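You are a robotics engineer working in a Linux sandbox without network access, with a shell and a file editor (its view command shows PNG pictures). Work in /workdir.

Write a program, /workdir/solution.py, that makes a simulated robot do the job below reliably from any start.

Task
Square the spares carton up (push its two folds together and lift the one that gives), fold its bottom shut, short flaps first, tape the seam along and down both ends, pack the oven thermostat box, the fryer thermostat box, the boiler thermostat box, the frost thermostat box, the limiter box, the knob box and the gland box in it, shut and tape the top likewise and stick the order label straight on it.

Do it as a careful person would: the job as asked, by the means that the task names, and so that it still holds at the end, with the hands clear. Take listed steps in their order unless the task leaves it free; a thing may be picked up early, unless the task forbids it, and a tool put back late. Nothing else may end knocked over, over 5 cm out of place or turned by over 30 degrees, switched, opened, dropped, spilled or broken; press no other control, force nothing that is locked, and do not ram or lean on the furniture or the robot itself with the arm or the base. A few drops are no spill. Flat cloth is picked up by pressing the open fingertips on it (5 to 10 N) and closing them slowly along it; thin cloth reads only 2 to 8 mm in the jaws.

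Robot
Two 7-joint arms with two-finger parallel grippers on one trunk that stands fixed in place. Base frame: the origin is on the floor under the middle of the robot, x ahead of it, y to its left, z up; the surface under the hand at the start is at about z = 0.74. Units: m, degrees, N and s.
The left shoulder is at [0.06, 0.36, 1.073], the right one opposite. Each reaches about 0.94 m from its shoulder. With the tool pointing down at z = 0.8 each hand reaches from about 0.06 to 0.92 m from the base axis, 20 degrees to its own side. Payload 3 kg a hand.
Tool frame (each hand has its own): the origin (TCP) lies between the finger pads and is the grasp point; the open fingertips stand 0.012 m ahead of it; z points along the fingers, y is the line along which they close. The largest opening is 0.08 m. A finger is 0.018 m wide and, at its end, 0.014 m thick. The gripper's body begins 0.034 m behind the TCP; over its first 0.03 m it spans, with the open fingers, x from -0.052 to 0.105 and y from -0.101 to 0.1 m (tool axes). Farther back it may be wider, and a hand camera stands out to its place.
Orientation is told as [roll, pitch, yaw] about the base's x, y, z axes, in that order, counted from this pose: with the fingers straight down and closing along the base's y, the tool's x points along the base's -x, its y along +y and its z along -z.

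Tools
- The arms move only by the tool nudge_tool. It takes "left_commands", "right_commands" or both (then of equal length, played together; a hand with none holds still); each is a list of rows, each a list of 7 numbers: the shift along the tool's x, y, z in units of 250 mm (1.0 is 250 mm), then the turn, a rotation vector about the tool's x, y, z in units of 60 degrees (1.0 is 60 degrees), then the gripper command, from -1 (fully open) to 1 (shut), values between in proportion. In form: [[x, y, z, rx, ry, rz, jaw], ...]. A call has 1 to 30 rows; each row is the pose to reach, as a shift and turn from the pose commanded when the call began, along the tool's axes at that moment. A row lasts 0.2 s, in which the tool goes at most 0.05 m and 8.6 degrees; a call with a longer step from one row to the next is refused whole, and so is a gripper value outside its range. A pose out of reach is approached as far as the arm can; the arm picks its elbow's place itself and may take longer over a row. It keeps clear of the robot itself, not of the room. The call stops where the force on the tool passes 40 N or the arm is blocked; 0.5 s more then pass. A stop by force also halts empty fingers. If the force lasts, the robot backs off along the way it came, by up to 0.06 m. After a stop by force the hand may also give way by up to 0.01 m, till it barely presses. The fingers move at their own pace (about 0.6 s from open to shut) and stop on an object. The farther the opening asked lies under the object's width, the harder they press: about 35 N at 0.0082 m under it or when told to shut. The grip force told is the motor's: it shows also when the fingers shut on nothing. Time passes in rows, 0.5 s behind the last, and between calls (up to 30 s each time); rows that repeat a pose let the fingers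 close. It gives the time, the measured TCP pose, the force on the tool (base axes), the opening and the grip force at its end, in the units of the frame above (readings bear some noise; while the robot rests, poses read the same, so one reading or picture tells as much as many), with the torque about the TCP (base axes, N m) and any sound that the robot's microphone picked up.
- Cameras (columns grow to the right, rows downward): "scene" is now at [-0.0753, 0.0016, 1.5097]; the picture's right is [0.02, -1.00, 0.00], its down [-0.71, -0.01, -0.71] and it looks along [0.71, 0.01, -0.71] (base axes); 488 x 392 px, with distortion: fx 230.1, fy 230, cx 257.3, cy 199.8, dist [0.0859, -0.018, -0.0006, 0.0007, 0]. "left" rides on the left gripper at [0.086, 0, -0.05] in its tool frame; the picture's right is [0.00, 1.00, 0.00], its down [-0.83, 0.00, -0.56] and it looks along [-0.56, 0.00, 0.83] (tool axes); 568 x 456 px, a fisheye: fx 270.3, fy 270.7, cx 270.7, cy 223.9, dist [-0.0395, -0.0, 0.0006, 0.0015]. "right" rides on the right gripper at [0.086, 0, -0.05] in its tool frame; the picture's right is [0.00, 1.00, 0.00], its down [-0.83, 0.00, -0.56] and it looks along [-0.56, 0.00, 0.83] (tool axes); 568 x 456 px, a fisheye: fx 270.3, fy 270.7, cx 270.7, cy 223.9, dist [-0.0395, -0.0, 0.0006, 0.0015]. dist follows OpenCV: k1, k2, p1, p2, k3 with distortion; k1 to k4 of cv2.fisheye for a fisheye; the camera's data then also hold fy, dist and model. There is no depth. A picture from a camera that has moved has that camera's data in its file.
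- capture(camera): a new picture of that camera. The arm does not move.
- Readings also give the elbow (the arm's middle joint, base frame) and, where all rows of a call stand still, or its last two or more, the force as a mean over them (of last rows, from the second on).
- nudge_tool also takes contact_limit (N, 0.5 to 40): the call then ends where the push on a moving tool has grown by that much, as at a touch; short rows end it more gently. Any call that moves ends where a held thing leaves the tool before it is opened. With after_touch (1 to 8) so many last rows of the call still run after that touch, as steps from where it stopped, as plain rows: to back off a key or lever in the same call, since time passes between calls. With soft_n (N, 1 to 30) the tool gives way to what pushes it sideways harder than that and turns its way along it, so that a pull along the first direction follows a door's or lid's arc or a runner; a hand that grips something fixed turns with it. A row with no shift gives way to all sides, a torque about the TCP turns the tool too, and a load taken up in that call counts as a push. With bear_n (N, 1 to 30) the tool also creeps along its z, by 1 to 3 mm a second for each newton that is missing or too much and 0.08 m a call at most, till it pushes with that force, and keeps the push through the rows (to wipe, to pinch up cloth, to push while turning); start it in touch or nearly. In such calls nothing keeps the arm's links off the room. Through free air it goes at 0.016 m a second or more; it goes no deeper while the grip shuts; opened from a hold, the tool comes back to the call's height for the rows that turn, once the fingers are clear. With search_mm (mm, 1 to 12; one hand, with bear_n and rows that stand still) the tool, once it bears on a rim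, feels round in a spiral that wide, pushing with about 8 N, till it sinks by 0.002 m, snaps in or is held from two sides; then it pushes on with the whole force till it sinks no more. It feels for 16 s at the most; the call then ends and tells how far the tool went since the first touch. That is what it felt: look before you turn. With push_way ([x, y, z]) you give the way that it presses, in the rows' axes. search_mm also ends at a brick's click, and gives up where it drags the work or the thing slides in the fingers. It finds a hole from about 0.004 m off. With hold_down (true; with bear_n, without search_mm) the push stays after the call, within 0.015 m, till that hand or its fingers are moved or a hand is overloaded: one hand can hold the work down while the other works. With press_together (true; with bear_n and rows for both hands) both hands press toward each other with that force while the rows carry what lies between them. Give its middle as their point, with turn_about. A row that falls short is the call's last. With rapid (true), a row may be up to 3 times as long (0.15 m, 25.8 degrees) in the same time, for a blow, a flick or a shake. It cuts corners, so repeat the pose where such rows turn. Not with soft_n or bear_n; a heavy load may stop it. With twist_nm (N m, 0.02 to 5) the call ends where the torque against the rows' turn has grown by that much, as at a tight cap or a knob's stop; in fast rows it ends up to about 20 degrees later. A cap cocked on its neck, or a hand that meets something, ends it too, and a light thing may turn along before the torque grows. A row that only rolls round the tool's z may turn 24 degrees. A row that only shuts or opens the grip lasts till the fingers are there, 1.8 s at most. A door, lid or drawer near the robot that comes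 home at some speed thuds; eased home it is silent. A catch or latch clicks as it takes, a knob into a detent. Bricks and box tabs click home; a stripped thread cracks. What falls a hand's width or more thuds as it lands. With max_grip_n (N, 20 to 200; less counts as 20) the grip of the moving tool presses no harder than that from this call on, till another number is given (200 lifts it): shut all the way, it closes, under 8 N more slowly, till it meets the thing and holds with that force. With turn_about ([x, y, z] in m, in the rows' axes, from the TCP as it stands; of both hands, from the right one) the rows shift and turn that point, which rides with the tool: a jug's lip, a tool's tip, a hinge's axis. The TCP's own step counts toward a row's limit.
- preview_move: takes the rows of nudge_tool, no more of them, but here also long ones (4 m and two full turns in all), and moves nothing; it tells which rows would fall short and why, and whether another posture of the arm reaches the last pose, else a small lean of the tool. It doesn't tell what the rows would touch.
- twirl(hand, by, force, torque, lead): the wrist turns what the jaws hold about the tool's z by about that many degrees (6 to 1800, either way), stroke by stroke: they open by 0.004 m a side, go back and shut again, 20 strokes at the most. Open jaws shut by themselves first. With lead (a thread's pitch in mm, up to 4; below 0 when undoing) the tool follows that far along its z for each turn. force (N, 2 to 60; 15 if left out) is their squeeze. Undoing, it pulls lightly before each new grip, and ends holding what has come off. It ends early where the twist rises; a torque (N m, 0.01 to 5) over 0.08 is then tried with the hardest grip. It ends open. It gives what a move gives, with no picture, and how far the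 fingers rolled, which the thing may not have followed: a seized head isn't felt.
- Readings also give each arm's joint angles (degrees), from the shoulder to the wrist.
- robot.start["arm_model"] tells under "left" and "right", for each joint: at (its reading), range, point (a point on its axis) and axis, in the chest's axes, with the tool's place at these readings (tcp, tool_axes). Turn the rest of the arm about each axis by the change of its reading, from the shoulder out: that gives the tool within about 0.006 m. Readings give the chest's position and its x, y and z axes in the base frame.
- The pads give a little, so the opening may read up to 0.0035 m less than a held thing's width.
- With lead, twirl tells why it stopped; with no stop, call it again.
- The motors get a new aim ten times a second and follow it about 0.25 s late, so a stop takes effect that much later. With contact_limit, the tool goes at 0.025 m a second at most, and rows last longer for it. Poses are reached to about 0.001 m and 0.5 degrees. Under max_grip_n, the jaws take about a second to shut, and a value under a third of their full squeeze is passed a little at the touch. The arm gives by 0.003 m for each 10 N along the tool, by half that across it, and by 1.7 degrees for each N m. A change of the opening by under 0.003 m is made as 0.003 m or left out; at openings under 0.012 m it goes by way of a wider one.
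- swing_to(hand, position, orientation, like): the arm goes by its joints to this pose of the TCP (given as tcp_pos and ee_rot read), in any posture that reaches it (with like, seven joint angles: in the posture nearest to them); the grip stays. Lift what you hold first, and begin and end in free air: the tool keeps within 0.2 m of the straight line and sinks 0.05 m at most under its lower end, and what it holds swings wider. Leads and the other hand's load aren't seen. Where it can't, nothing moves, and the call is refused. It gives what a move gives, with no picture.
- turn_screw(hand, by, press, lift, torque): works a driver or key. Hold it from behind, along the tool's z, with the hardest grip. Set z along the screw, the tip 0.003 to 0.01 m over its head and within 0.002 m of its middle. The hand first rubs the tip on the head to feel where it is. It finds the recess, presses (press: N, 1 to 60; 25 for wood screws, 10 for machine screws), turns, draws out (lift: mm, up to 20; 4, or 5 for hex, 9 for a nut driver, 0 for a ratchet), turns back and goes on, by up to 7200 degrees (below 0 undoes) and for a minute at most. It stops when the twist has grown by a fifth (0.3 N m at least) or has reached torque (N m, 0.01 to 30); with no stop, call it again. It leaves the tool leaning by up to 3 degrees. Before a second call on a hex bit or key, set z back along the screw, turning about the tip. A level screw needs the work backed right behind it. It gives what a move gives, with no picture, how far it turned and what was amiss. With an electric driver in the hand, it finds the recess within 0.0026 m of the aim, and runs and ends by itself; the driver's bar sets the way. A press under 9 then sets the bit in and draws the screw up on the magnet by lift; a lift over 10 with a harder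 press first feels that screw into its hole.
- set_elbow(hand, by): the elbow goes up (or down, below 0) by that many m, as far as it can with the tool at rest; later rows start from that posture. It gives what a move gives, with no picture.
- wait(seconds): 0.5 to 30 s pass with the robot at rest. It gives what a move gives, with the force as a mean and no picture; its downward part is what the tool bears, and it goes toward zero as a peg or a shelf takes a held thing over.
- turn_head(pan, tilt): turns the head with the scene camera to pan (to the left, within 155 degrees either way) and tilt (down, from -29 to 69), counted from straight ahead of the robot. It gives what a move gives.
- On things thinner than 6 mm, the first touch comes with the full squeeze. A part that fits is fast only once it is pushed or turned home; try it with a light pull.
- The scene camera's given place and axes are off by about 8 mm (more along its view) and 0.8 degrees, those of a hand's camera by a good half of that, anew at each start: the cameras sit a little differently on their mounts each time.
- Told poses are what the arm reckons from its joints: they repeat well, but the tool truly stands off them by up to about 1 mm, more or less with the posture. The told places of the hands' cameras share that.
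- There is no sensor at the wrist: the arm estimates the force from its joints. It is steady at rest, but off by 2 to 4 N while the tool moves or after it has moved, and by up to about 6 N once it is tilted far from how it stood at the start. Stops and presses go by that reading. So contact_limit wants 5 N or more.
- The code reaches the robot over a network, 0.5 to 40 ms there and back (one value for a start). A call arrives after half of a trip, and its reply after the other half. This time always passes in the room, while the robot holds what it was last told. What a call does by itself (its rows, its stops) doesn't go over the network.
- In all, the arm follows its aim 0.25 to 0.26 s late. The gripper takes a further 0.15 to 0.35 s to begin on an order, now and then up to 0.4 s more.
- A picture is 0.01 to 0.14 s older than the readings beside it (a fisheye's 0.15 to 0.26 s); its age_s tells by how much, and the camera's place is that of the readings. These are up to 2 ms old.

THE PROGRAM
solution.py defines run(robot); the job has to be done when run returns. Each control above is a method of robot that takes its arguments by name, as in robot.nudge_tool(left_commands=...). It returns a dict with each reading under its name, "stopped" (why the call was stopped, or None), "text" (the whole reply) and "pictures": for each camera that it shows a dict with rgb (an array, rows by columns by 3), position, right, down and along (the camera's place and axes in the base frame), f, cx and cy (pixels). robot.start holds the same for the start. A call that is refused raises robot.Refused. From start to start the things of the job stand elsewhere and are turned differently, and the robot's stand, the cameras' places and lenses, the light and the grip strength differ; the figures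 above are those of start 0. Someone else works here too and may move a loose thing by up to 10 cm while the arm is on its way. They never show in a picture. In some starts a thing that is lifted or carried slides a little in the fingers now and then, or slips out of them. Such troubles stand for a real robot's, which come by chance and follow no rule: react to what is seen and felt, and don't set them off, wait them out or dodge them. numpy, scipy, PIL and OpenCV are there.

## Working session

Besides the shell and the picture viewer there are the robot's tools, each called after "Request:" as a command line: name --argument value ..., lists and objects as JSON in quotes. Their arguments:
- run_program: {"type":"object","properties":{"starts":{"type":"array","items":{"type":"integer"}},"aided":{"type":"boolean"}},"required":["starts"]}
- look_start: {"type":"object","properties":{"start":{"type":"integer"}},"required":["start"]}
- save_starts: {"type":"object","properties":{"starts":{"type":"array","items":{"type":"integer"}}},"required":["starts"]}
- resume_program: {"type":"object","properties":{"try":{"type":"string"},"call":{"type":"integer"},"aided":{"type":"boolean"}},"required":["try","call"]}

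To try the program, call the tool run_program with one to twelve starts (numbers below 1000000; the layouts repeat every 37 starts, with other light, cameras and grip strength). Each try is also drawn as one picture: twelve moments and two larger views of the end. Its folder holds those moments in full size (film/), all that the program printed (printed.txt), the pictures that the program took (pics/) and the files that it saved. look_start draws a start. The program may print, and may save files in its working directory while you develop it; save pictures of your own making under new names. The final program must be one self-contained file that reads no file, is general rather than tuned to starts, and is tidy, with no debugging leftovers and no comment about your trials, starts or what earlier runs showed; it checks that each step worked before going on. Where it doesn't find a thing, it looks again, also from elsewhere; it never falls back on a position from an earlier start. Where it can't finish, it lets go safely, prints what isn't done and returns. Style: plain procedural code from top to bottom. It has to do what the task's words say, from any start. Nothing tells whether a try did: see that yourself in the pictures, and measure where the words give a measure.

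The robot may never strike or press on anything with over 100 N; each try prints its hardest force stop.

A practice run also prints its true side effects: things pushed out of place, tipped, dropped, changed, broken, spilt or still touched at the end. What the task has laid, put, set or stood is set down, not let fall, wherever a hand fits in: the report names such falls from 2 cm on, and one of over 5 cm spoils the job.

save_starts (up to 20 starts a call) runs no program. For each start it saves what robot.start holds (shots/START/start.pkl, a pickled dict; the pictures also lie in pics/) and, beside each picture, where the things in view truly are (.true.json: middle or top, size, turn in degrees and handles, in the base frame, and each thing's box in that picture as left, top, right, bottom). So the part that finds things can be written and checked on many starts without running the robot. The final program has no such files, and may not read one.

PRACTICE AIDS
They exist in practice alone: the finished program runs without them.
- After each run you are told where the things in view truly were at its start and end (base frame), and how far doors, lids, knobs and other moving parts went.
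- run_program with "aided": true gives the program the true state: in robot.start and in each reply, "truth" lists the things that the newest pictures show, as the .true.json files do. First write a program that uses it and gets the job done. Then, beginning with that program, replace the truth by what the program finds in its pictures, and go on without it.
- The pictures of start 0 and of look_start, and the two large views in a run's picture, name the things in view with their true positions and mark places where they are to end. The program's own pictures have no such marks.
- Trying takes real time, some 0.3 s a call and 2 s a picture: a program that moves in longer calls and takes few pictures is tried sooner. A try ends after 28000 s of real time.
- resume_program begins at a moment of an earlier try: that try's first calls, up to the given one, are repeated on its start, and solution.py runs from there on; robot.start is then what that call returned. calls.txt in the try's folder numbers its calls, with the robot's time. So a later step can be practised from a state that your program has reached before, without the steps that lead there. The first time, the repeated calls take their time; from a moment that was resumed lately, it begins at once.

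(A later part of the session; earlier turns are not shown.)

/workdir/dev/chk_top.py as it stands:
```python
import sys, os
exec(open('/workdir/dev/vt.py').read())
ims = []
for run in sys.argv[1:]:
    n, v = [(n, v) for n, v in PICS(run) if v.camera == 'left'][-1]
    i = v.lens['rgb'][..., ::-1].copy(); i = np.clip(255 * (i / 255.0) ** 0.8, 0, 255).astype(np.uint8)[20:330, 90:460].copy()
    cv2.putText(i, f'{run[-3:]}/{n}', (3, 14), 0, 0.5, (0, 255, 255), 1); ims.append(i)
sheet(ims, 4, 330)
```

Request:
run_program --starts '[476,477,478,479,480,481,482,483,484,485,486,487]'

```text
start 476: the program ran to its end; ended at 1047 s after 529 calls; force stops 0; side effects: none; picture: runs/152_start476/film.png
truly, at the start (base frame, m): spares carton middle [0.591, 0.005, 0.742], turned -94.0 degrees; oven thermostat box middle [0.638, 0.363, 0.76], turned 100.0 degrees; spares carton inside top [0.547, 0.008, 0.828], turned -94.0 degrees; fryer thermostat box middle [0.588, 0.461, 0.76], turned 32.0 degrees; boiler thermostat box middle [0.747, 0.29, 0.76], turned 154.0 degrees; frost thermostat box middle [0.561, 0.205, 0.76], turned 85.0 degrees; limiter box middle [0.653, 0.232, 0.758], turned -22.0 degrees; knob box middle [0.842, 0.367, 0.761], turned -179.0 degrees; gland box middle [0.756, 0.195, 0.755], turned 172.0 degrees; order label middle [0.601, -0.522, 0.815], turned -84.0 degrees; spares carton back top flap middle [0.672, -0.172, 0.752], turned to 0.0 degrees (shut 90.0, open 0.0); spares carton back wall middle [0.579, -0.165, 0.752], turned to 178.0 degrees (shut 90.0, open 0.0); spares carton left bottom flap middle [0.504, 0.046, 0.749], turned to 0.0 degrees (shut 90.0, open 0.0); spares carton front top flap middle [0.685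, -0.002, 0.742], turned to 0.0 degrees (shut 90.0, open 0.0); spares carton front bottom flap middle [0.498, 0.012, 0.742], turned to 0.0 degrees (shut 90.0, open 0.0); spares carton back bottom flap middle [0.485, -0.158, 0.752], turned to 0.0 degrees (shut 90.0, open 0.0)
truly, at the end (base frame, m): spares carton middle [0.634, 0.077, 0.792], turned 0.0 degrees; order label middle [0.631, -0.046, 0.845], turned -90.0 degrees; label feeder middle [0.627, -0.519, 0.777], turned -84.0 degrees; red tape gun middle [0.652, -0.339, 0.769], turned -10.0 degrees
truly, parts that move: spares carton back top flap turns from 90 (shut) to 0 (open) degrees: 0 at the start, -24.4 to 90.3 on the way, 90.1 at the end; spares carton back wall turns from 90 (shut) to 0 (open) degrees: 178 at the start, 45 to 178 on the way, 90.1 at the end; spares carton left bottom flap turns from 90 (shut) to 0 (open) degrees: 0 at the start, 0 to 99 on the way, 89.9 at the end; spares carton front top flap turns from 90 (shut) to 0 (open) degrees: 0 at the start, -24.6 to 90.3 on the way, 90.1 at the end; spares carton front bottom flap turns from 90 (shut) to 0 (open) degrees: 0 at the start, 0 to 90.3 on the way, 90.1 at the end; spares carton back bottom flap turns from 90 (shut) to 0 (open) degrees: 0 at the start, 0 to 90.3 on the way, 90 at the end; spares carton left wall turns from 90 (shut) to 0 (open) degrees: 2 at the start, 2 to 135 on the way, 89.9 at the end; spares carton left top flap turns from 90 (shut) to 0 (open) degrees: 0 at the start, 0 to 99.6 on the way, 89.9 at the end
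The label lies 1.4 degrees off the seam.
The carton is packed, taped and labelled.

start 477: the program ran to its end; ended at 1324 s after 627 calls; force stops 0; side effects: none; picture: runs/152_start477/film.png
truly, at the start (base frame, m): spares carton middle [0.569, 0.088, 0.742], turned -89.0 degrees; oven thermostat box middle [0.521, 0.363, 0.76], turned -75.0 degrees; spares carton inside top [0.524, 0.087, 0.828], turned -89.0 degrees; fryer thermostat box middle [0.882, 0.452, 0.76], turned 143.0 degrees; boiler thermostat box middle [0.811, 0.293, 0.76], turned 160.0 degrees; frost thermostat box middle [0.699, 0.479, 0.76], turned 98.0 degrees; limiter box middle [0.649, 0.561, 0.758], turned 55.0 degrees; knob box middle [0.709, 0.3, 0.761], turned -1.0 degrees; gland box middle [0.784, 0.107, 0.755], turned -94.0 degrees; order label middle [0.615, -0.428, 0.815], turned -88.0 degrees; spares carton back bottom flap middle [0.477, -0.084, 0.752], turned to 0.0 degrees (shut 90.0, open 0.0); spares carton back wall middle [0.571, -0.082, 0.752], turned to 178.0 degrees (shut 90.0, open 0.0); spares carton front bottom flap middle [0.475, 0.086, 0.742], turned to 0.0 degrees (shut 90.0, open 0.0); spares carton left bottom flap middle [0.478, 0.122, 0.749], turned to 0.0 degrees (shut 90.0, open 0.0); spares carton back top flap middle [0.665, -0.081, 0.752], turned to 0.0 degrees (shut 90.0, open 0.0); spares carton left wall middle [0.568, 0.123, 0.749], turned to 2.0 degrees (shut 90.0, open 0.0)
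truly, at the end (base frame, m): spares carton middle [0.721, 0.04, 0.792], turned -91.0 degrees; oven thermostat box middle [0.681, 0.104, 0.767], turned -87.0 degrees; fryer thermostat box middle [0.602, 0.116, 0.767], turned -93.0 degrees; limiter box middle [0.67, 0.099, 0.805], turned 92.0 degrees; knob box middle [0.603, 0.028, 0.806], turned -90.0 degrees; gland box middle [0.67, 0.028, 0.8], turned -90.0 degrees; order label middle [0.615, -0.428, 0.815], turned -88.0 degrees; spares carton left top flap middle [0.635, 0.12, 0.843], turned to 85.5 degrees (shut 90.0, open 0.0); spares carton right top flap middle [0.634, -0.038, 0.842], turned to 85.8 degrees (shut 90.0, open 0.0); spares carton back top flap middle [0.572, 0.041, 0.879], turned to 33.7 degrees (shut 90.0, open 0.0); spares carton left wall middle [0.635, 0.163, 0.792], turned to 89.8 degrees (shut 90.0, open 0.0); spares carton right wall middle [0.633, -0.081, 0.792], turned to 89.8 degrees (shut 90.0, open 0.0); spares carton front top flap middle [0.757, 0.04, 0.868], turned to -54.7 degrees (shut 90.0, open 0.0); red tape gun middle [0.705, -0.242, 0.769], turned 0.0 degrees; spares carton left bottom flap middle [0.635, 0.119, 0.745], turned to 89.7 degrees (shut 90.0, open 0.0); spares carton right bottom flap middle [0.634, -0.038, 0.745], turned to 89.7 degrees (shut 90.0, open 0.0)
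truly, parts that move: spares carton back bottom flap turns from 90 (shut) to 0 (open) degrees: 0 at the start, 0 to 90.3 on the way, 90 at the end; spares carton back wall turns from 90 (shut) to 0 (open) degrees: 178 at the start, 45 to 178 on the way, 90.2 at the end; spares carton front bottom flap turns from 90 (shut) to 0 (open) degrees: 0 at the start, 0 to 90.3 on the way, 90 at the end; spares carton left bottom flap turns from 90 (shut) to 0 (open) degrees: 0 at the start, 0 to 99.2 on the way, 89.7 at the end; spares carton back top flap turns from 90 (shut) to 0 (open) degrees: 0 at the start, -24.8 to 90.3 on the way, 33.7 at the end; spares carton left wall turns from 90 (shut) to 0 (open) degrees: 2 at the start, 2 to 135 on the way, 89.8 at the end; spares carton left top flap turns from 90 (shut) to 0 (open) degrees: 0 at the start, -12.1 to 99.7 on the way, 85.5 at the end; spares carton front top flap turns from 90 (shut) to 0 (open) degrees: 0 at the start, -105.4 to 0.9 on the way, -54.7 at the end
The boiler thermostat box: stopped in row 4 (left hand): the force on the tool changed by as much as was asked; the commanded pose now lies on the row's line, as far along as the tool got
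The boiler thermostat box: stopped in row 2 (left hand): the force on the tool changed by as much as was asked; the commanded pose now lies on the row's line, as far along as the tool got
fold_flaps: the flaps do not stay folded
fold_flaps: the flaps do not stay folded
fold_flaps: the flaps do not stay folded
Not done: fold the top shut; tape the top; stick the label on.

start 478: the program ran to its end; ended at 1241 s after 616 calls; force stops 0; side effects: none; picture: runs/152_start478/film.png
truly, at the start (base frame, m): spares carton middle [0.635, 0.02, 0.742], turned -90.0 degrees; oven thermostat box middle [0.61, 0.23, 0.76], turned -85.0 degrees; spares carton inside top [0.59, 0.02, 0.828], turned -90.0 degrees; fryer thermostat box middle [0.739, 0.39, 0.76], turned -107.0 degrees; boiler thermostat box middle [0.753, 0.27, 0.76], turned -106.0 degrees; frost thermostat box middle [0.534, 0.399, 0.76], turned -98.0 degrees; limiter box middle [0.501, 0.304, 0.758], turned 31.0 degrees; knob box middle [0.876, 0.301, 0.761], turned 118.0 degrees; gland box middle [0.873, 0.197, 0.755], turned 159.0 degrees; order label middle [0.675, -0.535, 0.815], turned -90.0 degrees; spares carton back wall middle [0.635, -0.15, 0.752], turned to 178.0 degrees (shut 90.0, open 0.0); spares carton back top flap middle [0.729, -0.15, 0.752], turned to 0.0 degrees (shut 90.0, open 0.0); spares carton back bottom flap middle [0.541, -0.15, 0.752], turned to 0.0 degrees (shut 90.0, open 0.0); spares carton right bottom flap middle [0.545, -0.185, 0.745], turned to -0.0 degrees (shut 90.0, open 0.0); spares carton front top flap middle [0.729, 0.02, 0.742], turned to 0.0 degrees (shut 90.0, open 0.0); spares carton left wall middle [0.635, 0.055, 0.749],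 turned to 2.0 degrees (shut 90.0, open 0.0)
truly, at the end (base frame, m): spares carton middle [0.635, 0.077, 0.792], turned 0.0 degrees; order label middle [0.632, -0.053, 0.845], turned -84.0 degrees
truly, parts that move: spares carton back wall turns from 90 (shut) to 0 (open) degrees: 178 at the start, 45 to 178 on the way, 90.1 at the end; spares carton back top flap turns from 90 (shut) to 0 (open) degrees: 0 at the start, -23.7 to 90.3 on the way, 90.1 at the end; spares carton back bottom flap turns from 90 (shut) to 0 (open) degrees: 0 at the start, 0 to 90.3 on the way, 90 at the end; spares carton right bottom flap turns from 90 (shut) to 0 (open) degrees: -0 at the start, -0 to 99.2 on the way, 89.7 at the end; spares carton front top flap turns from 90 (shut) to 0 (open) degrees: 0 at the start, -24 to 90.3 on the way, 90.1 at the end; spares carton left wall turns from 90 (shut) to 0 (open) degrees: 2 at the start, 2 to 135 on the way, 89.9 at the end; spares carton left bottom flap turns from 90 (shut) to 0 (open) degrees: 0 at the start, 0 to 99.1 on the way, 89.8 at the end; spares carton front bottom flap turns from 90 (shut) to 0 (open) degrees: 0 at the start, 0 to 90.3 on the way, 90 at the end
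The fryer thermostat box: stopped in row 20 (left hand): the held thing left the tool; the commanded pose is now the measured one
The label lies 6.4 degrees off the seam.
put_label_on: the label is not straight
The label lies 6.3 degrees off the seam.
put_label_on: the label is not straight
The label lies 6.2 degrees off the seam.
put_label_on: the label is not straight
Not done: stick the label on.

start 479: the program ran to its end; ended at 1094 s after 547 calls; force stops 0; side effects: none; picture: runs/152_start479/film.png
truly, at the start (base frame, m): spares carton middle [0.611, 0.015, 0.742], turned -91.0 degrees; oven thermostat box middle [0.578, 0.217, 0.76], turned -100.0 degrees; spares carton inside top [0.567, 0.016, 0.828], turned -91.0 degrees; fryer thermostat box middle [0.836, -0.003, 0.76], turned -151.0 degrees; boiler thermostat box middle [0.714, 0.224, 0.76], turned -65.0 degrees; frost thermostat box middle [0.826, 0.375, 0.76], turned -76.0 degrees; limiter box middle [0.855, 0.223, 0.758], turned 41.0 degrees; knob box middle [0.569, 0.301, 0.761], turned -54.0 degrees; gland box middle [0.857, 0.123, 0.755], turned -82.0 degrees; order label middle [0.727, -0.574, 0.815], turned -79.0 degrees; spares carton back top flap middle [0.703, -0.156, 0.752], turned to 0.0 degrees (shut 90.0, open 0.0); spares carton back wall middle [0.609, -0.155, 0.752], turned to 178.0 degrees (shut 90.0, open 0.0); spares carton left wall middle [0.612, 0.05, 0.749], turned to 2.0 degrees (shut 90.0, open 0.0); spares carton back bottom flap middle [0.515, -0.153, 0.752], turned to 0.0 degrees (shut 90.0, open 0.0); spares carton left bottom flap middle [0.522, 0.052, 0.749], turned to 0.0 degrees (shut 90.0, open 0.0); spares carton front top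 flap middle [0.705, 0.014, 0.742], turned to 0.0 degrees (shut 90.0, open 0.0)
truly, at the end (base frame, m): spares carton middle [0.635, 0.077, 0.792], turned 0.0 degrees; order label middle [0.632, -0.045, 0.845], turned -89.0 degrees
truly, parts that move: spares carton back top flap turns from 90 (shut) to 0 (open) degrees: 0 at the start, -24.4 to 90.3 on the way, 90.1 at the end; spares carton back wall turns from 90 (shut) to 0 (open) degrees: 178 at the start, 45 to 178 on the way, 90.1 at the end; spares carton left wall turns from 90 (shut) to 0 (open) degrees: 2 at the start, 2 to 135 on the way, 89.9 at the end; spares carton back bottom flap turns from 90 (shut) to 0 (open) degrees: 0 at the start, 0 to 90.3 on the way, 90 at the end; spares carton left bottom flap turns from 90 (shut) to 0 (open) degrees: 0 at the start, 0 to 99 on the way, 89.8 at the end; spares carton front top flap turns from 90 (shut) to 0 (open) degrees: 0 at the start, -24.9 to 90.3 on the way, 90.1 at the end; spares carton front bottom flap turns from 90 (shut) to 0 (open) degrees: 0 at the start, 0 to 90.3 on the way, 90 at the end; spares carton left top flap turns from 90 (shut) to 0 (open) degrees: 0 at the start, 0 to 99.7 on the way, 89.9 at the end
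The label lies 1.0 degrees off the seam.
The carton is packed, taped and labelled.

start 480: the program ran to its end; ended at 980 s after 495 calls; force stops 0; side effects: none; picture: runs/152_start480/film.png
truly, at the start (base frame, m): spares carton middle [0.584, 0.122, 0.742], turned -88.0 degrees; oven thermostat box middle [0.483, 0.363, 0.76], turned -175.0 degrees; spares carton inside top [0.54, 0.121, 0.828], turned -88.0 degrees; fryer thermostat box middle [0.666, 0.303, 0.76], turned -115.0 degrees; boiler thermostat box middle [0.813, 0.384, 0.76], turned -53.0 degrees; frost thermostat box middle [0.602, 0.407, 0.76], turned 75.0 degrees; limiter box middle [0.702, 0.485, 0.758], turned -144.0 degrees; knob box middle [0.715, 0.399, 0.761], turned -85.0 degrees; gland box middle [0.68, 0.577, 0.755], turned 71.0 degrees; order label middle [0.76, -0.457, 0.815], turned -100.0 degrees; spares carton back bottom flap middle [0.496, -0.05, 0.752], turned to 0.0 degrees (shut 90.0, open 0.0); spares carton back wall middle [0.59, -0.047, 0.752], turned to 178.0 degrees (shut 90.0, open 0.0); spares carton right bottom flap middle [0.501, -0.085, 0.745], turned to -0.0 degrees (shut 90.0, open 0.0); spares carton back top flap middle [0.684, -0.045, 0.752], turned to 0.0 degrees (shut 90.0, open 0.0); spares carton front bottom flap middle [0.491, 0.119, 0.742], turned to 0.0 degrees (shut 90.0, open 0.0); spares carton left bottom flap middle [0.493, 0.155, 0.749], turned to 0.0 degrees (shut 90.0, open 0.0)
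truly, at the end (base frame, m): spares carton middle [0.637, 0.14, 0.792], turned 0.0 degrees; order label middle [0.634, 0.018, 0.845], turned -90.0 degrees
truly, parts that move: spares carton back bottom flap turns from 90 (shut) to 0 (open) degrees: 0 at the start, 0 to 90.3 on the way, 90 at the end; spares carton back wall turns from 90 (shut) to 0 (open) degrees: 178 at the start, 45 to 178 on the way, 90.1 at the end; spares carton right bottom flap turns from 90 (shut) to 0 (open) degrees: -0 at the start, -0 to 99.3 on the way, 89.7 at the end; spares carton back top flap turns from 90 (shut) to 0 (open) degrees: 0 at the start, -24.3 to 90.3 on the way, 90.1 at the end; spares carton front bottom flap turns from 90 (shut) to 0 (open) degrees: 0 at the start, 0 to 90.3 on the way, 90 at the end; spares carton left bottom flap turns from 90 (shut) to 0 (open) degrees: 0 at the start, 0 to 98.8 on the way, 89.9 at the end; spares carton left wall turns from 90 (shut) to 0 (open) degrees: 2 at the start, 2 to 135 on the way, 89.9 at the end; spares carton left top flap turns from 90 (shut) to 0 (open) degrees: 0 at the start, 0 to 99.6 on the way, 89.9 at the end
The label lies 0.1 degrees off the seam.
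The carton is packed, taped and labelled.

start 481: the program ran to its end; ended at 985 s after 497 calls; force stops 0; side effects: none; picture: runs/152_start481/film.png
truly, at the start (base frame, m): spares carton middle [0.614, 0.095, 0.742], turned -76.0 degrees; oven thermostat box middle [0.598, 0.542, 0.76], turned 138.0 degrees; spares carton inside top [0.571, 0.084, 0.828], turned -76.0 degrees; fryer thermostat box middle [0.742, 0.318, 0.76], turned -119.0 degrees; boiler thermostat box middle [0.825, 0.161, 0.76], turned -1.0 degrees; frost thermostat box middle [0.636, 0.304, 0.76], turned -44.0 degrees; limiter box middle [0.703, 0.478, 0.758], turned -31.0 degrees; knob box middle [0.598, 0.409, 0.761], turned -1.0 degrees; gland box middle [0.783, 0.556, 0.755], turned -95.0 degrees; order label middle [0.607, -0.458, 0.815], turned -95.0 degrees; spares carton back bottom flap middle [0.564, -0.093, 0.752], turned to 0.0 degrees (shut 90.0, open 0.0); spares carton back wall middle [0.655, -0.07, 0.752], turned to 178.0 degrees (shut 90.0, open 0.0); spares carton front bottom flap middle [0.523, 0.072, 0.742], turned to 0.0 degrees (shut 90.0, open 0.0); spares carton left bottom flap middle [0.518, 0.107, 0.749], turned to 0.0 degrees (shut 90.0, open 0.0); spares carton left wall middle [0.605, 0.129, 0.749], turned to 2.0 degrees (shut 90.0, open 0.0); spares carton back top flap middle [0.746, -0.047, 0.752], turned to 0.0 degrees (shut 90.0, open 0.0)
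truly, at the end (base frame, m): spares carton middle [0.635, 0.077, 0.792], turned 0.0 degrees; order label middle [0.63, -0.046, 0.845], turned -90.0 degrees; label feeder middle [0.633, -0.461, 0.777], turned -95.0 degrees
truly, parts that move: spares carton back bottom flap turns from 90 (shut) to 0 (open) degrees: 0 at the start, 0 to 90.3 on the way, 90 at the end; spares carton back wall turns from 90 (shut) to 0 (open) degrees: 178 at the start, 45 to 178 on the way, 90.1 at the end; spares carton front bottom flap turns from 90 (shut) to 0 (open) degrees: 0 at the start, 0 to 90.3 on the way, 90 at the end; spares carton left bottom flap turns from 90 (shut) to 0 (open) degrees: 0 at the start, 0 to 99.1 on the way, 89.8 at the end; spares carton left wall turns from 90 (shut) to 0 (open) degrees: 2 at the start, 2 to 135 on the way, 89.9 at the end; spares carton back top flap turns from 90 (shut) to 0 (open) degrees: 0 at the start, -23.8 to 90.3 on the way, 90.1 at the end; spares carton left top flap turns from 90 (shut) to 0 (open) degrees: 0 at the start, 0 to 99.2 on the way, 89.9 at the end; spares carton front top flap turns from 90 (shut) to 0 (open) degrees: 0 at the start, -25 to 90.3 on the way, 90.1 at the end
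The label lies 1.0 degrees off the seam.
The carton is packed, taped and labelled.

start 482: the program ran to its end; ended at 1000 s after 508 calls; force stops 0; side effects: none; picture: runs/152_start482/film.png
truly, at the start (base frame, m): oven thermostat box middle [0.566, 0.392, 0.76], turned -21.0 degrees; spares carton inside top [0.656, 0.184, 0.828], turned -108.0 degrees; fryer thermostat box middle [0.628, 0.489, 0.76], turned 101.0 degrees; boiler thermostat box middle [0.868, 0.384, 0.76], turned -124.0 degrees; frost thermostat box middle [0.523, 0.247, 0.76], turned -39.0 degrees; limiter box middle [0.859, 0.478, 0.758], turned 11.0 degrees; knob box middle [0.744, 0.503, 0.761], turned 112.0 degrees; gland box middle [0.733, 0.402, 0.755], turned -115.0 degrees; order label middle [0.691, -0.477, 0.815], turned -93.0 degrees; spares carton back bottom flap middle [0.556, 0.038, 0.752], turned to 0.0 degrees (shut 90.0, open 0.0); spares carton right bottom flap middle [0.549, 0.004, 0.745], turned to -0.0 degrees (shut 90.0, open 0.0); spares carton back wall middle [0.645, 0.009, 0.752], turned to 178.0 degrees (shut 90.0, open 0.0); spares carton back top flap middle [0.734, -0.021, 0.752], turned to 0.0 degrees (shut 90.0, open 0.0); spares carton left bottom flap middle [0.624, 0.232, 0.749], turned to 0.0 degrees (shut 90.0, open 0.0); spares carton front bottom flap middle [0.61, 0.199, 0.742], turned to 0.0 degrees (shut 90.0, open 0.0); spares carton left wall middle [0.71, 0.203, 0.749], turned to 2.0 degrees (shut 90.0, open 0.0)
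truly, at the end (base frame, m): spares carton middle [0.635, 0.103, 0.792], turned 0.0 degrees; order label middle [0.632, -0.022, 0.845], turned -90.0 degrees; label feeder middle [0.717, -0.478, 0.777], turned -93.0 degrees
truly, parts that move: spares carton back bottom flap turns from 90 (shut) to 0 (open) degrees: 0 at the start, 0 to 90.3 on the way, 90 at the end; spares carton right bottom flap turns from 90 (shut) to 0 (open) degrees: -0 at the start, -0 to 99.2 on the way, 89.9 at the end; spares carton back wall turns from 90 (shut) to 0 (open) degrees: 178 at the start, 45 to 178 on the way, 90.1 at the end; spares carton back top flap turns from 90 (shut) to 0 (open) degrees: 0 at the start, -24.3 to 90.3 on the way, 90.1 at the end; spares carton left bottom flap turns from 90 (shut) to 0 (open) degrees: 0 at the start, 0 to 99.2 on the way, 89.9 at the end; spares carton front bottom flap turns from 90 (shut) to 0 (open) degrees: 0 at the start, 0 to 90.3 on the way, 90 at the end; spares carton left wall turns from 90 (shut) to 0 (open) degrees: 2 at the start, 2 to 135 on the way, 89.9 at the end; spares carton left top flap turns from 90 (shut) to 0 (open) degrees: 0 at the start, 0 to 99.6 on the way, 89.9 at the end
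The label lies 0.2 degrees off the seam.
The carton is packed, taped and labelled.

start 483: the program ran to its end; ended at 1003 s after 502 calls; force stops 0; side effects: none; picture: runs/152_start483/film.png
truly, at the start (base frame, m): spares carton middle [0.583, 0.099, 0.742], turned -86.0 degrees; oven thermostat box middle [0.821, 0.362, 0.76], turned -31.0 degrees; spares carton inside top [0.538, 0.096, 0.828], turned -86.0 degrees; fryer thermostat box middle [0.65, 0.484, 0.76], turned -33.0 degrees; boiler thermostat box middle [0.695, 0.362, 0.76], turned -1.0 degrees; frost thermostat box middle [0.571, 0.318, 0.76], turned 117.0 degrees; limiter box middle [0.529, 0.478, 0.758], turned -30.0 degrees; knob box middle [0.765, 0.271, 0.761], turned 177.0 degrees; gland box middle [0.706, 0.586, 0.755], turned 5.0 degrees; order label middle [0.592, -0.474, 0.815], turned -62.0 degrees; spares carton back wall middle [0.594, -0.07, 0.752], turned to 178.0 degrees (shut 90.0, open 0.0); spares carton back bottom flap middle [0.5, -0.077, 0.752], turned to 0.0 degrees (shut 90.0, open 0.0); spares carton back top flap middle [0.688, -0.064, 0.752], turned to 0.0 degrees (shut 90.0, open 0.0); spares carton left wall middle [0.58, 0.134, 0.749], turned to 2.0 degrees (shut 90.0, open 0.0); spares carton front bottom flap middle [0.489, 0.093, 0.742], turned to 0.0 degrees (shut 90.0, open 0.0); spares carton front top flap middle [0.676, 0.105, 0.742], turned to 0.0 degrees (shut 90.0, open 0.0)
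truly, at the end (base frame, m): spares carton middle [0.635, 0.123, 0.792], turned 0.0 degrees; order label middle [0.631, -0.003, 0.845], turned -89.0 degrees; label feeder middle [0.615, -0.462, 0.777], turned -62.0 degrees
truly, parts that move: spares carton back wall turns from 90 (shut) to 0 (open) degrees: 178 at the start, 45 to 178 on the way, 90.1 at the end; spares carton back bottom flap turns from 90 (shut) to 0 (open) degrees: 0 at the start, 0 to 90.3 on the way, 90 at the end; spares carton back top flap turns from 90 (shut) to 0 (open) degrees: 0 at the start, -24.1 to 90.3 on the way, 90.1 at the end; spares carton left wall turns from 90 (shut) to 0 (open) degrees: 2 at the start, 2 to 135 on the way, 89.9 at the end; spares carton front bottom flap turns from 90 (shut) to 0 (open) degrees: 0 at the start, 0 to 90.3 on the way, 90.1 at the end; spares carton front top flap turns from 90 (shut) to 0 (open) degrees: 0 at the start, -24.6 to 90.3 on the way, 90.1 at the end; spares carton left bottom flap turns from 90 (shut) to 0 (open) degrees: 0 at the start, 0 to 98.8 on the way, 89.9 at the end; spares carton left top flap turns from 90 (shut) to 0 (open) degrees: 0 at the start, 0 to 99.5 on the way, 89.9 at the end
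The label lies 1.0 degrees off the seam.
The carton is packed, taped and labelled.

start 484: the program ran to its end; ended at 1039 s after 517 calls; force stops 0; side effects: none; picture: runs/152_start484/film.png
truly, at the start (base frame, m): spares carton middle [0.541, 0.021, 0.742], turned -86.0 degrees; oven thermostat box middle [0.521, 0.266, 0.76], turned -95.0 degrees; spares carton inside top [0.496, 0.018, 0.828], turned -86.0 degrees; fryer thermostat box middle [0.631, 0.237, 0.76], turned -100.0 degrees; boiler thermostat box middle [0.757, 0.014, 0.76], turned 98.0 degrees; frost thermostat box middle [0.531, 0.356, 0.76], turned -173.0 degrees; limiter box middle [0.628, 0.341, 0.758], turned 80.0 degrees; knob box middle [0.79, 0.166, 0.761], turned -110.0 degrees; gland box middle [0.755, 0.395, 0.755], turned 13.0 degrees; order label middle [0.703, -0.528, 0.815], turned -93.0 degrees; spares carton back top flap middle [0.648, -0.141, 0.752], turned to 0.0 degrees (shut 90.0, open 0.0); spares carton back wall middle [0.554, -0.148, 0.752], turned to 178.0 degrees (shut 90.0, open 0.0); spares carton front top flap middle [0.634, 0.028, 0.742], turned to 0.0 degrees (shut 90.0, open 0.0); spares carton back bottom flap middle [0.46, -0.155, 0.752], turned to 0.0 degrees (shut 90.0, open 0.0); spares carton left top flap middle [0.628, 0.063, 0.749], turned to 0.0 degrees (shut 90.0, open 0.0); spares carton left wall middle [0.538, 0.056, 0.749], turned to 2.0 degrees (shut 90.0, open 0.0)
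truly, at the end (base frame, m): spares carton middle [0.636, 0.077, 0.792], turned -1.0 degrees; order label middle [0.632, -0.048, 0.845], turned -90.0 degrees
truly, parts that move: spares carton back top flap turns from 90 (shut) to 0 (open) degrees: 0 at the start, -24.7 to 90.3 on the way, 90.1 at the end; spares carton back wall turns from 90 (shut) to 0 (open) degrees: 178 at the start, 45 to 178 on the way, 90.1 at the end; spares carton front top flap turns from 90 (shut) to 0 (open) degrees: 0 at the start, -24.4 to 90.3 on the way, 90.1 at the end; spares carton back bottom flap turns from 90 (shut) to 0 (open) degrees: 0 at the start, 0 to 90.3 on the way, 90 at the end; spares carton left top flap turns from 90 (shut) to 0 (open) degrees: 0 at the start, 0 to 99.2 on the way, 89.9 at the end; spares carton left wall turns from 90 (shut) to 0 (open) degrees: 2 at the start, 2 to 135 on the way, 89.9 at the end; spares carton left bottom flap turns from 90 (shut) to 0 (open) degrees: 0 at the start, 0 to 99.4 on the way, 89.8 at the end; spares carton front bottom flap turns from 90 (shut) to 0 (open) degrees: 0 at the start, 0 to 90.3 on the way, 90 at the end
The label lies 0.8 degrees off the seam.
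The carton is packed, taped and labelled.

start 485: the program ran to its end; ended at 1078 s after 539 calls; force stops 0; side effects: none; picture: runs/152_start485/film.png
truly, at the start (base frame, m): spares carton middle [0.556, 0.152, 0.742], turned -86.0 degrees; oven thermostat box middle [0.8, 0.384, 0.76], turned 141.0 degrees; spares carton inside top [0.511, 0.149, 0.828], turned -86.0 degrees; fryer thermostat box middle [0.776, 0.13, 0.76], turned 116.0 degrees; boiler thermostat box middle [0.755, 0.531, 0.76], turned -60.0 degrees; frost thermostat box middle [0.582, 0.372, 0.76], turned 85.0 degrees; limiter box middle [0.548, 0.503, 0.758], turned 172.0 degrees; knob box middle [0.911, 0.407, 0.761], turned 136.0 degrees; gland box middle [0.702, 0.361, 0.755], turned -86.0 degrees; order label middle [0.75, -0.428, 0.815], turned -127.0 degrees; spares carton back bottom flap middle [0.474, -0.024, 0.752], turned to 0.0 degrees (shut 90.0, open 0.0); spares carton back wall middle [0.567, -0.017, 0.752], turned to 178.0 degrees (shut 90.0, open 0.0); spares carton left wall middle [0.553, 0.187, 0.749], turned to 2.0 degrees (shut 90.0, open 0.0); spares carton left bottom flap middle [0.464, 0.181, 0.749], turned to 0.0 degrees (shut 90.0, open 0.0); spares carton front bottom flap middle [0.462, 0.146, 0.742], turned to 0.0 degrees (shut 90.0, open 0.0); spares carton back top flap middle [0.661, -0.011, 0.752], turned to 0.0 degrees (shut 90.0, open 0.0)
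truly, at the end (base frame, m): spares carton middle [0.635, 0.115, 0.792], turned 0.0 degrees; order label middle [0.633, -0.01, 0.845], turned -89.0 degrees
truly, parts that move: spares carton back bottom flap turns from 90 (shut) to 0 (open) degrees: 0 at the start, 0 to 90.3 on the way, 90 at the end; spares carton back wall turns from 90 (shut) to 0 (open) degrees: 178 at the start, 45 to 178 on the way, 90.1 at the end; spares carton left wall turns from 90 (shut) to 0 (open) degrees: 2 at the start, 2 to 135 on the way, 89.9 at the end; spares carton left bottom flap turns from 90 (shut) to 0 (open) degrees: 0 at the start, 0 to 99.8 on the way, 89.8 at the end; spares carton front bottom flap turns from 90 (shut) to 0 (open) degrees: 0 at the start, 0 to 90.3 on the way, 90.1 at the end; spares carton back top flap turns from 90 (shut) to 0 (open) degrees: 0 at the start, -25 to 90.3 on the way, 90.1 at the end; spares carton left top flap turns from 90 (shut) to 0 (open) degrees: 0 at the start, 0 to 99.5 on the way, 89.9 at the end; spares carton front top flap turns from 90 (shut) to 0 (open) degrees: 0 at the start, -25.5 to 90.3 on the way, 90.1 at the end
The oven thermostat box: stopped in row 5 (left hand): the force on the tool changed by as much as was asked; the commanded pose now lies on the row's line, as far along as the tool got
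The knob box: stopped in row 4 (left hand): the held thing left the tool; the commanded pose is now the measured one
The label lies 0.5 degrees off the seam.
The carton is packed, taped and labelled.

start 486: the program ran to its end; ended at 1106 s after 549 calls; force stops 0; side effects: none; picture: runs/152_start486/film.png
truly, at the start (base frame, m): spares carton middle [0.635, 0.07, 0.742], turned -90.0 degrees; oven thermostat box middle [0.53, 0.245, 0.76], turned -113.0 degrees; spares carton inside top [0.59, 0.07, 0.828], turned -90.0 degrees; fryer thermostat box middle [0.645, 0.265, 0.76], turned -93.0 degrees; boiler thermostat box middle [0.841, 0.105, 0.76], turned 126.0 degrees; frost thermostat box middle [0.593, 0.42, 0.76], turned 90.0 degrees; limiter box middle [0.909, 0.337, 0.758], turned 97.0 degrees; knob box middle [0.897, 0.27, 0.761], turned -177.0 degrees; gland box middle [0.822, 0.192, 0.755], turned 82.0 degrees; order label middle [0.675, -0.485, 0.815], turned -90.0 degrees; spares carton back bottom flap middle [0.541, -0.1, 0.752], turned to 0.0 degrees (shut 90.0, open 0.0); spares carton back wall middle [0.635, -0.1, 0.752], turned to 178.0 degrees (shut 90.0, open 0.0); spares carton front bottom flap middle [0.541, 0.07, 0.742], turned to 0.0 degrees (shut 90.0, open 0.0); spares carton back top flap middle [0.729, -0.1, 0.752], turned to 0.0 degrees (shut 90.0, open 0.0); spares carton left bottom flap middle [0.545, 0.105, 0.749], turned to 0.0 degrees (shut 90.0, open 0.0); spares carton left wall middle [0.635, 0.105, 0.749], turned to 2.0 degrees (shut 90.0, open 0.0)
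truly, at the end (base frame, m): spares carton middle [0.63, 0.072, 0.792], turned 2.0 degrees; order label middle [0.632, -0.051, 0.845], turned -88.0 degrees; label feeder middle [0.701, -0.485, 0.777], turned -90.0 degrees
truly, parts that move: spares carton back bottom flap turns from 90 (shut) to 0 (open) degrees: 0 at the start, 0 to 90.3 on the way, 90 at the end; spares carton back wall turns from 90 (shut) to 0 (open) degrees: 178 at the start, 45 to 178 on the way, 90.3 at the end; spares carton front bottom flap turns from 90 (shut) to 0 (open) degrees: 0 at the start, 0 to 90.3 on the way, 90.1 at the end; spares carton back top flap turns from 90 (shut) to 0 (open) degrees: 0 at the start, -24.4 to 90.3 on the way, 90.1 at the end; spares carton left bottom flap turns from 90 (shut) to 0 (open) degrees: 0 at the start, 0 to 99.3 on the way, 89.9 at the end; spares carton left wall turns from 90 (shut) to 0 (open) degrees: 2 at the start, 2 to 135 on the way, 89.7 at the end; spares carton left top flap turns from 90 (shut) to 0 (open) degrees: 0 at the start, 0 to 99.4 on the way, 89.9 at the end; spares carton front top flap turns from 90 (shut) to 0 (open) degrees: 0 at the start, -24.5 to 90.3 on the way, 90.1 at the end
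The oven thermostat box: stopped in row 4 (left hand): the held thing left the tool; the commanded pose is now the measured one
The label lies 0.1 degrees off the seam.
The carton is packed, taped and labelled.

start 487: the program ran to its end; ended at 1073 s after 532 calls; force stops 0; side effects: none; picture: runs/152_start487/film.png
truly, at the start (base frame, m): spares carton middle [0.683, -0.003, 0.742], turned -92.0 degrees; oven thermostat box middle [0.537, 0.28, 0.76], turned -145.0 degrees; spares carton inside top [0.638, -0.001, 0.828], turned -92.0 degrees; fryer thermostat box middle [0.883, 0.213, 0.76], turned 69.0 degrees; boiler thermostat box middle [0.739, 0.399, 0.76], turned 72.0 degrees; frost thermostat box middle [0.656, 0.215, 0.76], turned 89.0 degrees; limiter box middle [0.558, 0.438, 0.758], turned 122.0 degrees; knob box middle [0.767, 0.223, 0.761], turned -102.0 degrees; gland box middle [0.868, 0.377, 0.755], turned 125.0 degrees; order label middle [0.564, -0.545, 0.815], turned -73.0 degrees; spares carton back bottom flap middle [0.582, -0.169, 0.752], turned to 0.0 degrees (shut 90.0, open 0.0); spares carton back wall middle [0.676, -0.173, 0.752], turned to 178.0 degrees (shut 90.0, open 0.0); spares carton back top flap middle [0.77, -0.177, 0.752], turned to 0.0 degrees (shut 90.0, open 0.0); spares carton front bottom flap middle [0.589, 0.0, 0.742], turned to 0.0 degrees (shut 90.0, open 0.0); red tape gun middle [0.71, -0.352, 0.769], turned -12.0 degrees; spares carton left bottom flap middle [0.594, 0.035, 0.749], turned to 0.0 degrees (shut 90.0, open 0.0)
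truly, at the end (base frame, m): spares carton middle [0.635, 0.077, 0.792], turned 0.0 degrees; order label middle [0.631, -0.045, 0.845], turned -90.0 degrees; label feeder middle [0.589, -0.537, 0.777], turned -73.0 degrees
truly, parts that move: spares carton back bottom flap turns from 90 (shut) to 0 (open) degrees: 0 at the start, 0 to 90.3 on the way, 90 at the end; spares carton back wall turns from 90 (shut) to 0 (open) degrees: 178 at the start, 45 to 178 on the way, 90.1 at the end; spares carton back top flap turns from 90 (shut) to 0 (open) degrees: 0 at the start, -24.5 to 90.3 on the way, 90.1 at the end; spares carton front bottom flap turns from 90 (shut) to 0 (open) degrees: 0 at the start, 0 to 90.3 on the way, 90.1 at the end; spares carton left bottom flap turns from 90 (shut) to 0 (open) degrees: 0 at the start, 0 to 99.4 on the way, 89.8 at the end; spares carton left wall turns from 90 (shut) to 0 (open) degrees: 2 at the start, 2 to 135 on the way, 89.9 at the end; spares carton left top flap turns from 90 (shut) to 0 (open) degrees: 0 at the start, 0 to 99.3 on the way, 89.9 at the end; spares carton front top flap turns from 90 (shut) to 0 (open) degrees: 0 at the start, -24.8 to 90.3 on the way, 90.1 at the end
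The fryer thermostat box: the fryer thermostat box is not in the jaws
The label lies 0.5 degrees off the seam.
The carton is packed, taped and labelled.
```

```bash
cd /workdir/dev; R=$(for s in 476 478 479 480 481 482 483 484 485 486 487; do echo 152_start$s; done); python3 chk_final.py tails $R; cp /workdir/view/a.png /workdir/view/tails152.png; python3 chk_top.py $R; cp /workdir/view/a.png /workdir/view/top152.png; python3 chk_final.py inside $R; cp /workdir/view/a.png /workdir/view/inside152.png; cmp /workdir/solution.py sol_152.py && echo same; cat label.py; sed -n '/^def crease_long/,/^def /p;/^def long_flap_angle/,/^def /p' job.py see.py
```

```text
152_start476 [249, 520] [253, 524]
152_start478 [251, 555] [255, 559]
152_start479 [260, 534] [264, 539]
152_start480 [204, 481] [208, 485]
152_start481 [202, 483] [206, 487]
152_start482 [215, 494] [220, 498]
152_start483 [213, 491] [217, 495]
152_start484 [229, 507] [233, 511]
152_start485 [233, 527] [237, 531]
152_start486 [253, 536] [257, 540]
152_start487 [248, 521] [252, 525]
same


# ---------------------------------------------------------------- the label

LABEL_GRIP = A(-0.052, -0.030, 0)  # where it is pinched, from its middle


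def sideways(heading, dip):
    """Tool axes of a hand that points along heading, dip degrees down, and closes from above and below."""
    z, x = way(heading) * cos(dip) - Z * sin(dip), way(heading + 90)
    return np.column_stack([x, np.cross(z, x), z])


def label_pinch():
    """Where the label is pinched, and at what angle to its length: as nearly across it as the arm reaches."""
    centre, heading = S.label
    p = at(centre, LABEL_Z + 0.005) + rot(Z, heading) @ LABEL_GRIP
    return p, next((angle for angle in (75, 68, 61) if posture('right', p + 0.015 * X, sideways(heading + angle, 33)) is not None), 54)


def take_label():
    """Pinch the corner that stands out from the feeder and peel the label off."""
    _, heading = S.label = find_on_right('label', label_in, look_down('right', *S.label, 0.98))
    p, angle = label_pinch()
    before, R = p - 0.035 * way(heading + 25), sideways(heading + angle, 33)
    print('   pinch', angle)  #DEV
    go(right=[(at(S.aim['right'][0], 1.02), S.aim['right'][1]), (at(before, 1.0), R)], jaws={'right': 0.03})
    settle('right')
    go(right=(before, R), step=0.03)
    go(right=(p, R), step=0.01, hold=1)
    lb('in')  #DEV
    grip('right', 0, 3, max_grip_n=20)
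    lb('shut')  #DEV
    go(right=[(p + 0.035 * Z, R), (p + 0.105 * Z + 0.02 * way(heading), R), (p + 0.145 * Z + 0.02 * way(heading), R)], step=0.005)
    lb('up')  #DEV


def on_flap_middle(x, y, z):
    """A point counted from the middle of the right top flap, x along the seam."""
    return at(S.centre, S.top) + rot(Z, near(S.yaw, 0, 180)) @ A(x, y - WIDE / 2, z)


def label_from_above(x, z, raised=0.0):
    """The label over the carton, or None. The tape may glare, so the left hand also looks from the side."""
    for aside in (0.035, 0.13):
        views = look_down('left', on_flap_middle(x, aside, 0), near(S.yaw, 0, 180), 1.06)
        seen = label_in(views, S.top + z, around(on_flap_middle(0, 0.02, 0), 0.1), raised)
        if seen:
            return seen


def lay_label():
    """Lower the label until its far end lies on the right flap; lift and turn it until it is seen to lie straight."""
    _, angle = label_pinch()
    heading = near(S.yaw, 0, 180) - 0.7  # with one end raised it looks turned to the right
    target = on_flap_middle(0.003, 0.005 - 0.0004 * (75 - angle), 0)  # the palm has to stay clear of the wall
    p, R = target + 0.022 * Z + rot(Z, heading) @ LABEL_GRIP, sideways(heading + angle - 1, 0)
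    go(right=[(at(S.aim['right'][0], 1.0), S.aim['right'][1]), (at(p - 0.12 * R[:, 2], 1.0), R)])
    settle('right')
    go(right=(p + 0.05 * Z, R), step=0.03)
    for _ in range(4):
        go(right=[(p + 0.03 * Z, R), (p, R)], step=0.005, hold=2)
        seen = label_from_above(0.05, 0.006, 0.016)
        need(seen, 'the label is not in the fingers')
        print('   laid', mm(seen[0] - target), round(seen[1] - heading, 1))  #DEV
        if abs(heading - seen[1]) < 1.5 and np.linalg.norm((target - seen[0])[:2]) < 0.005:
            return
        shift('right', 0.03 * Z, step=0.005)
        turn = rot(Z, heading - seen[1])
        p, R = at(target + turn @ (p - seen[0]), p[2]), turn @ R
    go(right=[(p + 0.03 * Z, R), (p, R)], step=0.005, hold=2)


def let_label_go():
    """Hold the label's far end down with a fingertip at either side, so that it cannot turn, and draw the other hand off it."""
    (p, R), P = S.aim['right'], upright(near(S.yaw, 0, 180) - 180)

    def holding(z):
        return touching(on_flap_middle(0.05, 0.004, z), P, 0)

    go(left=[(on_flap_middle(0.05, 0.06, 0.22), P), holding(0.1)], jaws={'left': 0.036})
    settle('left')
    go(left=holding(0.02), step=0.02)
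    for z in (0.005, 0.001, -0.003):
        if lag('left')[2] > -0.003:
            go(left=holding(z), step=0.005, hold=1)
    print('   pressed', mm(lag('left')), mm(lag('right')), round(1000 * (pose('left')[0] - holding(0)[0])[2]), qq())  #DEV
    grip('right', 0.013)
    go(right=(p + 0.006 * Z, R), jaws={'right': 0.02}, hold=3)
    go(right=(p + 0.008 * Z - 0.036 * R[:, 2], R), step=0.004)
    go(right=[(p + up * Z - back * R[:, 2], R) for up, back in ((0.04, 0.06), (0.14, 0.16))], step=0.03)
    shift('left', 0.03 * Z, step=0.01)


def label_on_carton():
    find_carton()
    return label_from_above(-0.04, 0)


def press_label(centre, heading):
    """Press the label on along its middle and then along its sides; wiping would drag the carton."""
    def spot(x, z):
        return at(centre + x * way(heading), S.top + z), upright(heading)

    go(left=spot(0.046, 0.04), jaws={'left': 0})
    for width, direction in ((0, -1), (0.04, 1)):
        dabs = product(direction * np.linspace(-0.044, 0.044, 5), (0.02, 0.016, 0.012, 0.009, 0.009, 0.02, 0.02))
        go(left=[spot(*dab) for dab in dabs], jaws={'left': width}, step=0.024)
def crease_long(far, start):
    """One finger of each hand holds a short flap down while the other draws a long flap over it and presses it flat."""
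    across = np.cross(inward('right', way(S.yaw)), Z) * (-1 if far else 1)

    def fingers(hand, deep, angle, roll, width, up=0.0, back=0.0):
        inn = inward(hand, way(S.yaw))
        R = rot(np.cross(Z, across), roll) @ leaning(inn, 72)
        hinge = at(S.centre, S.top - 0.0065 + up) - (LONG + back) * inn + (deep - WIDE) * across
        return touching(on_flap(hinge, inn, angle, 0.028), R, -0.009, -np.sign(R[2, 1]) * (width / 2 + 0.014))

    def curl(hands, keys, counts):
        rows = np.vstack([np.linspace(a, b, count + 1)[1:] for a, b, count in zip(keys, keys[1:], counts)])
        widths = np.r_[rows[1:, 3], rows[-1, 3]]  # the jaws follow later than the arm
        play({hand: [fingers(hand, *row) for row in rows] for hand in hands}, dict.fromkeys(hands, widths))
        st('curled', 'bt'[S.top < 0.9])  #DEV

    before, held = (0.058, start, 17, 0.08, 0, 0.06), (0.069, 108, 17, 0.08, -0.005, 0)
    pinched, slid_out, flat = (0.069, 96, 64, 0.016, -0.005, 0), (0.122, 108, 25, 0.052, 0, 0), (0.122, 100, 2, 0.052, 0, 0)
    sliding = (0.073, 84, 60, 0.022, 0, 0), (0.093, 84, 44, 0.031, 0, 0), (0.122, 84, 25, 0.052, 0, 0)
    both(lambda hand: fingers(hand, *before), jaw=0.08)
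    curl(SIDE, [before, (0.058, start, 17, 0.08, 0, 0), (0.069, 88, 17, 0.08, 0, 0), held, held], (7, 3 + (88 - start) // 10, 4, 1))
    curl(SIDE, [held, (0.069, 101, 56, 0.072, -0.005, 0), pinched], (9, 21))
    for hand in SIDE:
        curl([hand], [pinched, *sliding, slid_out], (3, 3, 5, 3))
    curl(SIDE, [slid_out, flat, flat], (6, 1))
    curl(SIDE, [flat, (0.105, 90, 2, 0.052, 0.075, 0), (0.105, 90, 2, 0.052, 0.075, 0.07)], (7, 4))


def turn_left(to):
def long_flap_angle(views, seen, far):
    """How far the long flap that is away from the robot, or toward it, is folded in."""
    along, inn = way(seen[2]), way(near(seen[2] + 90 + seen[3], 180 * far, 180))

    def flap(v):
        out, face = inn * sin(v[0]) + Z * cos(v[0]), Z * sin(v[0]) - inn * cos(v[0])
        end = at(seen, S.top - CARD) - WIDE * inn + A(0 * out, FLAP * out, FLAP * out + CARD * face, CARD * face)
        corners = np.vstack([end + side * (LONG - 0.003) * along for side in (-1, 1)])
        return [Prism('card', corners, [(0, 1), (2, 3), (4, 5), (6, 7), (1, 5), (2, 6)])]

    def merit(found):
        rim = np.linspace(*(A(0.06, 0.47, 0.47, 0) @ flap(found.values)[0].corners.reshape(2, 4, 3)), 20)[None, 1:-1]
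        return found.share + np.mean([sample(mask(view, 'card'), project(view, rim)) for view in views])

    return max((fit(views, flap, [angle], A(10), 0.008, 0.008) for angle in range(-15, 65, 6)), key=merit).values[0]


def short_flaps_down(views):
```

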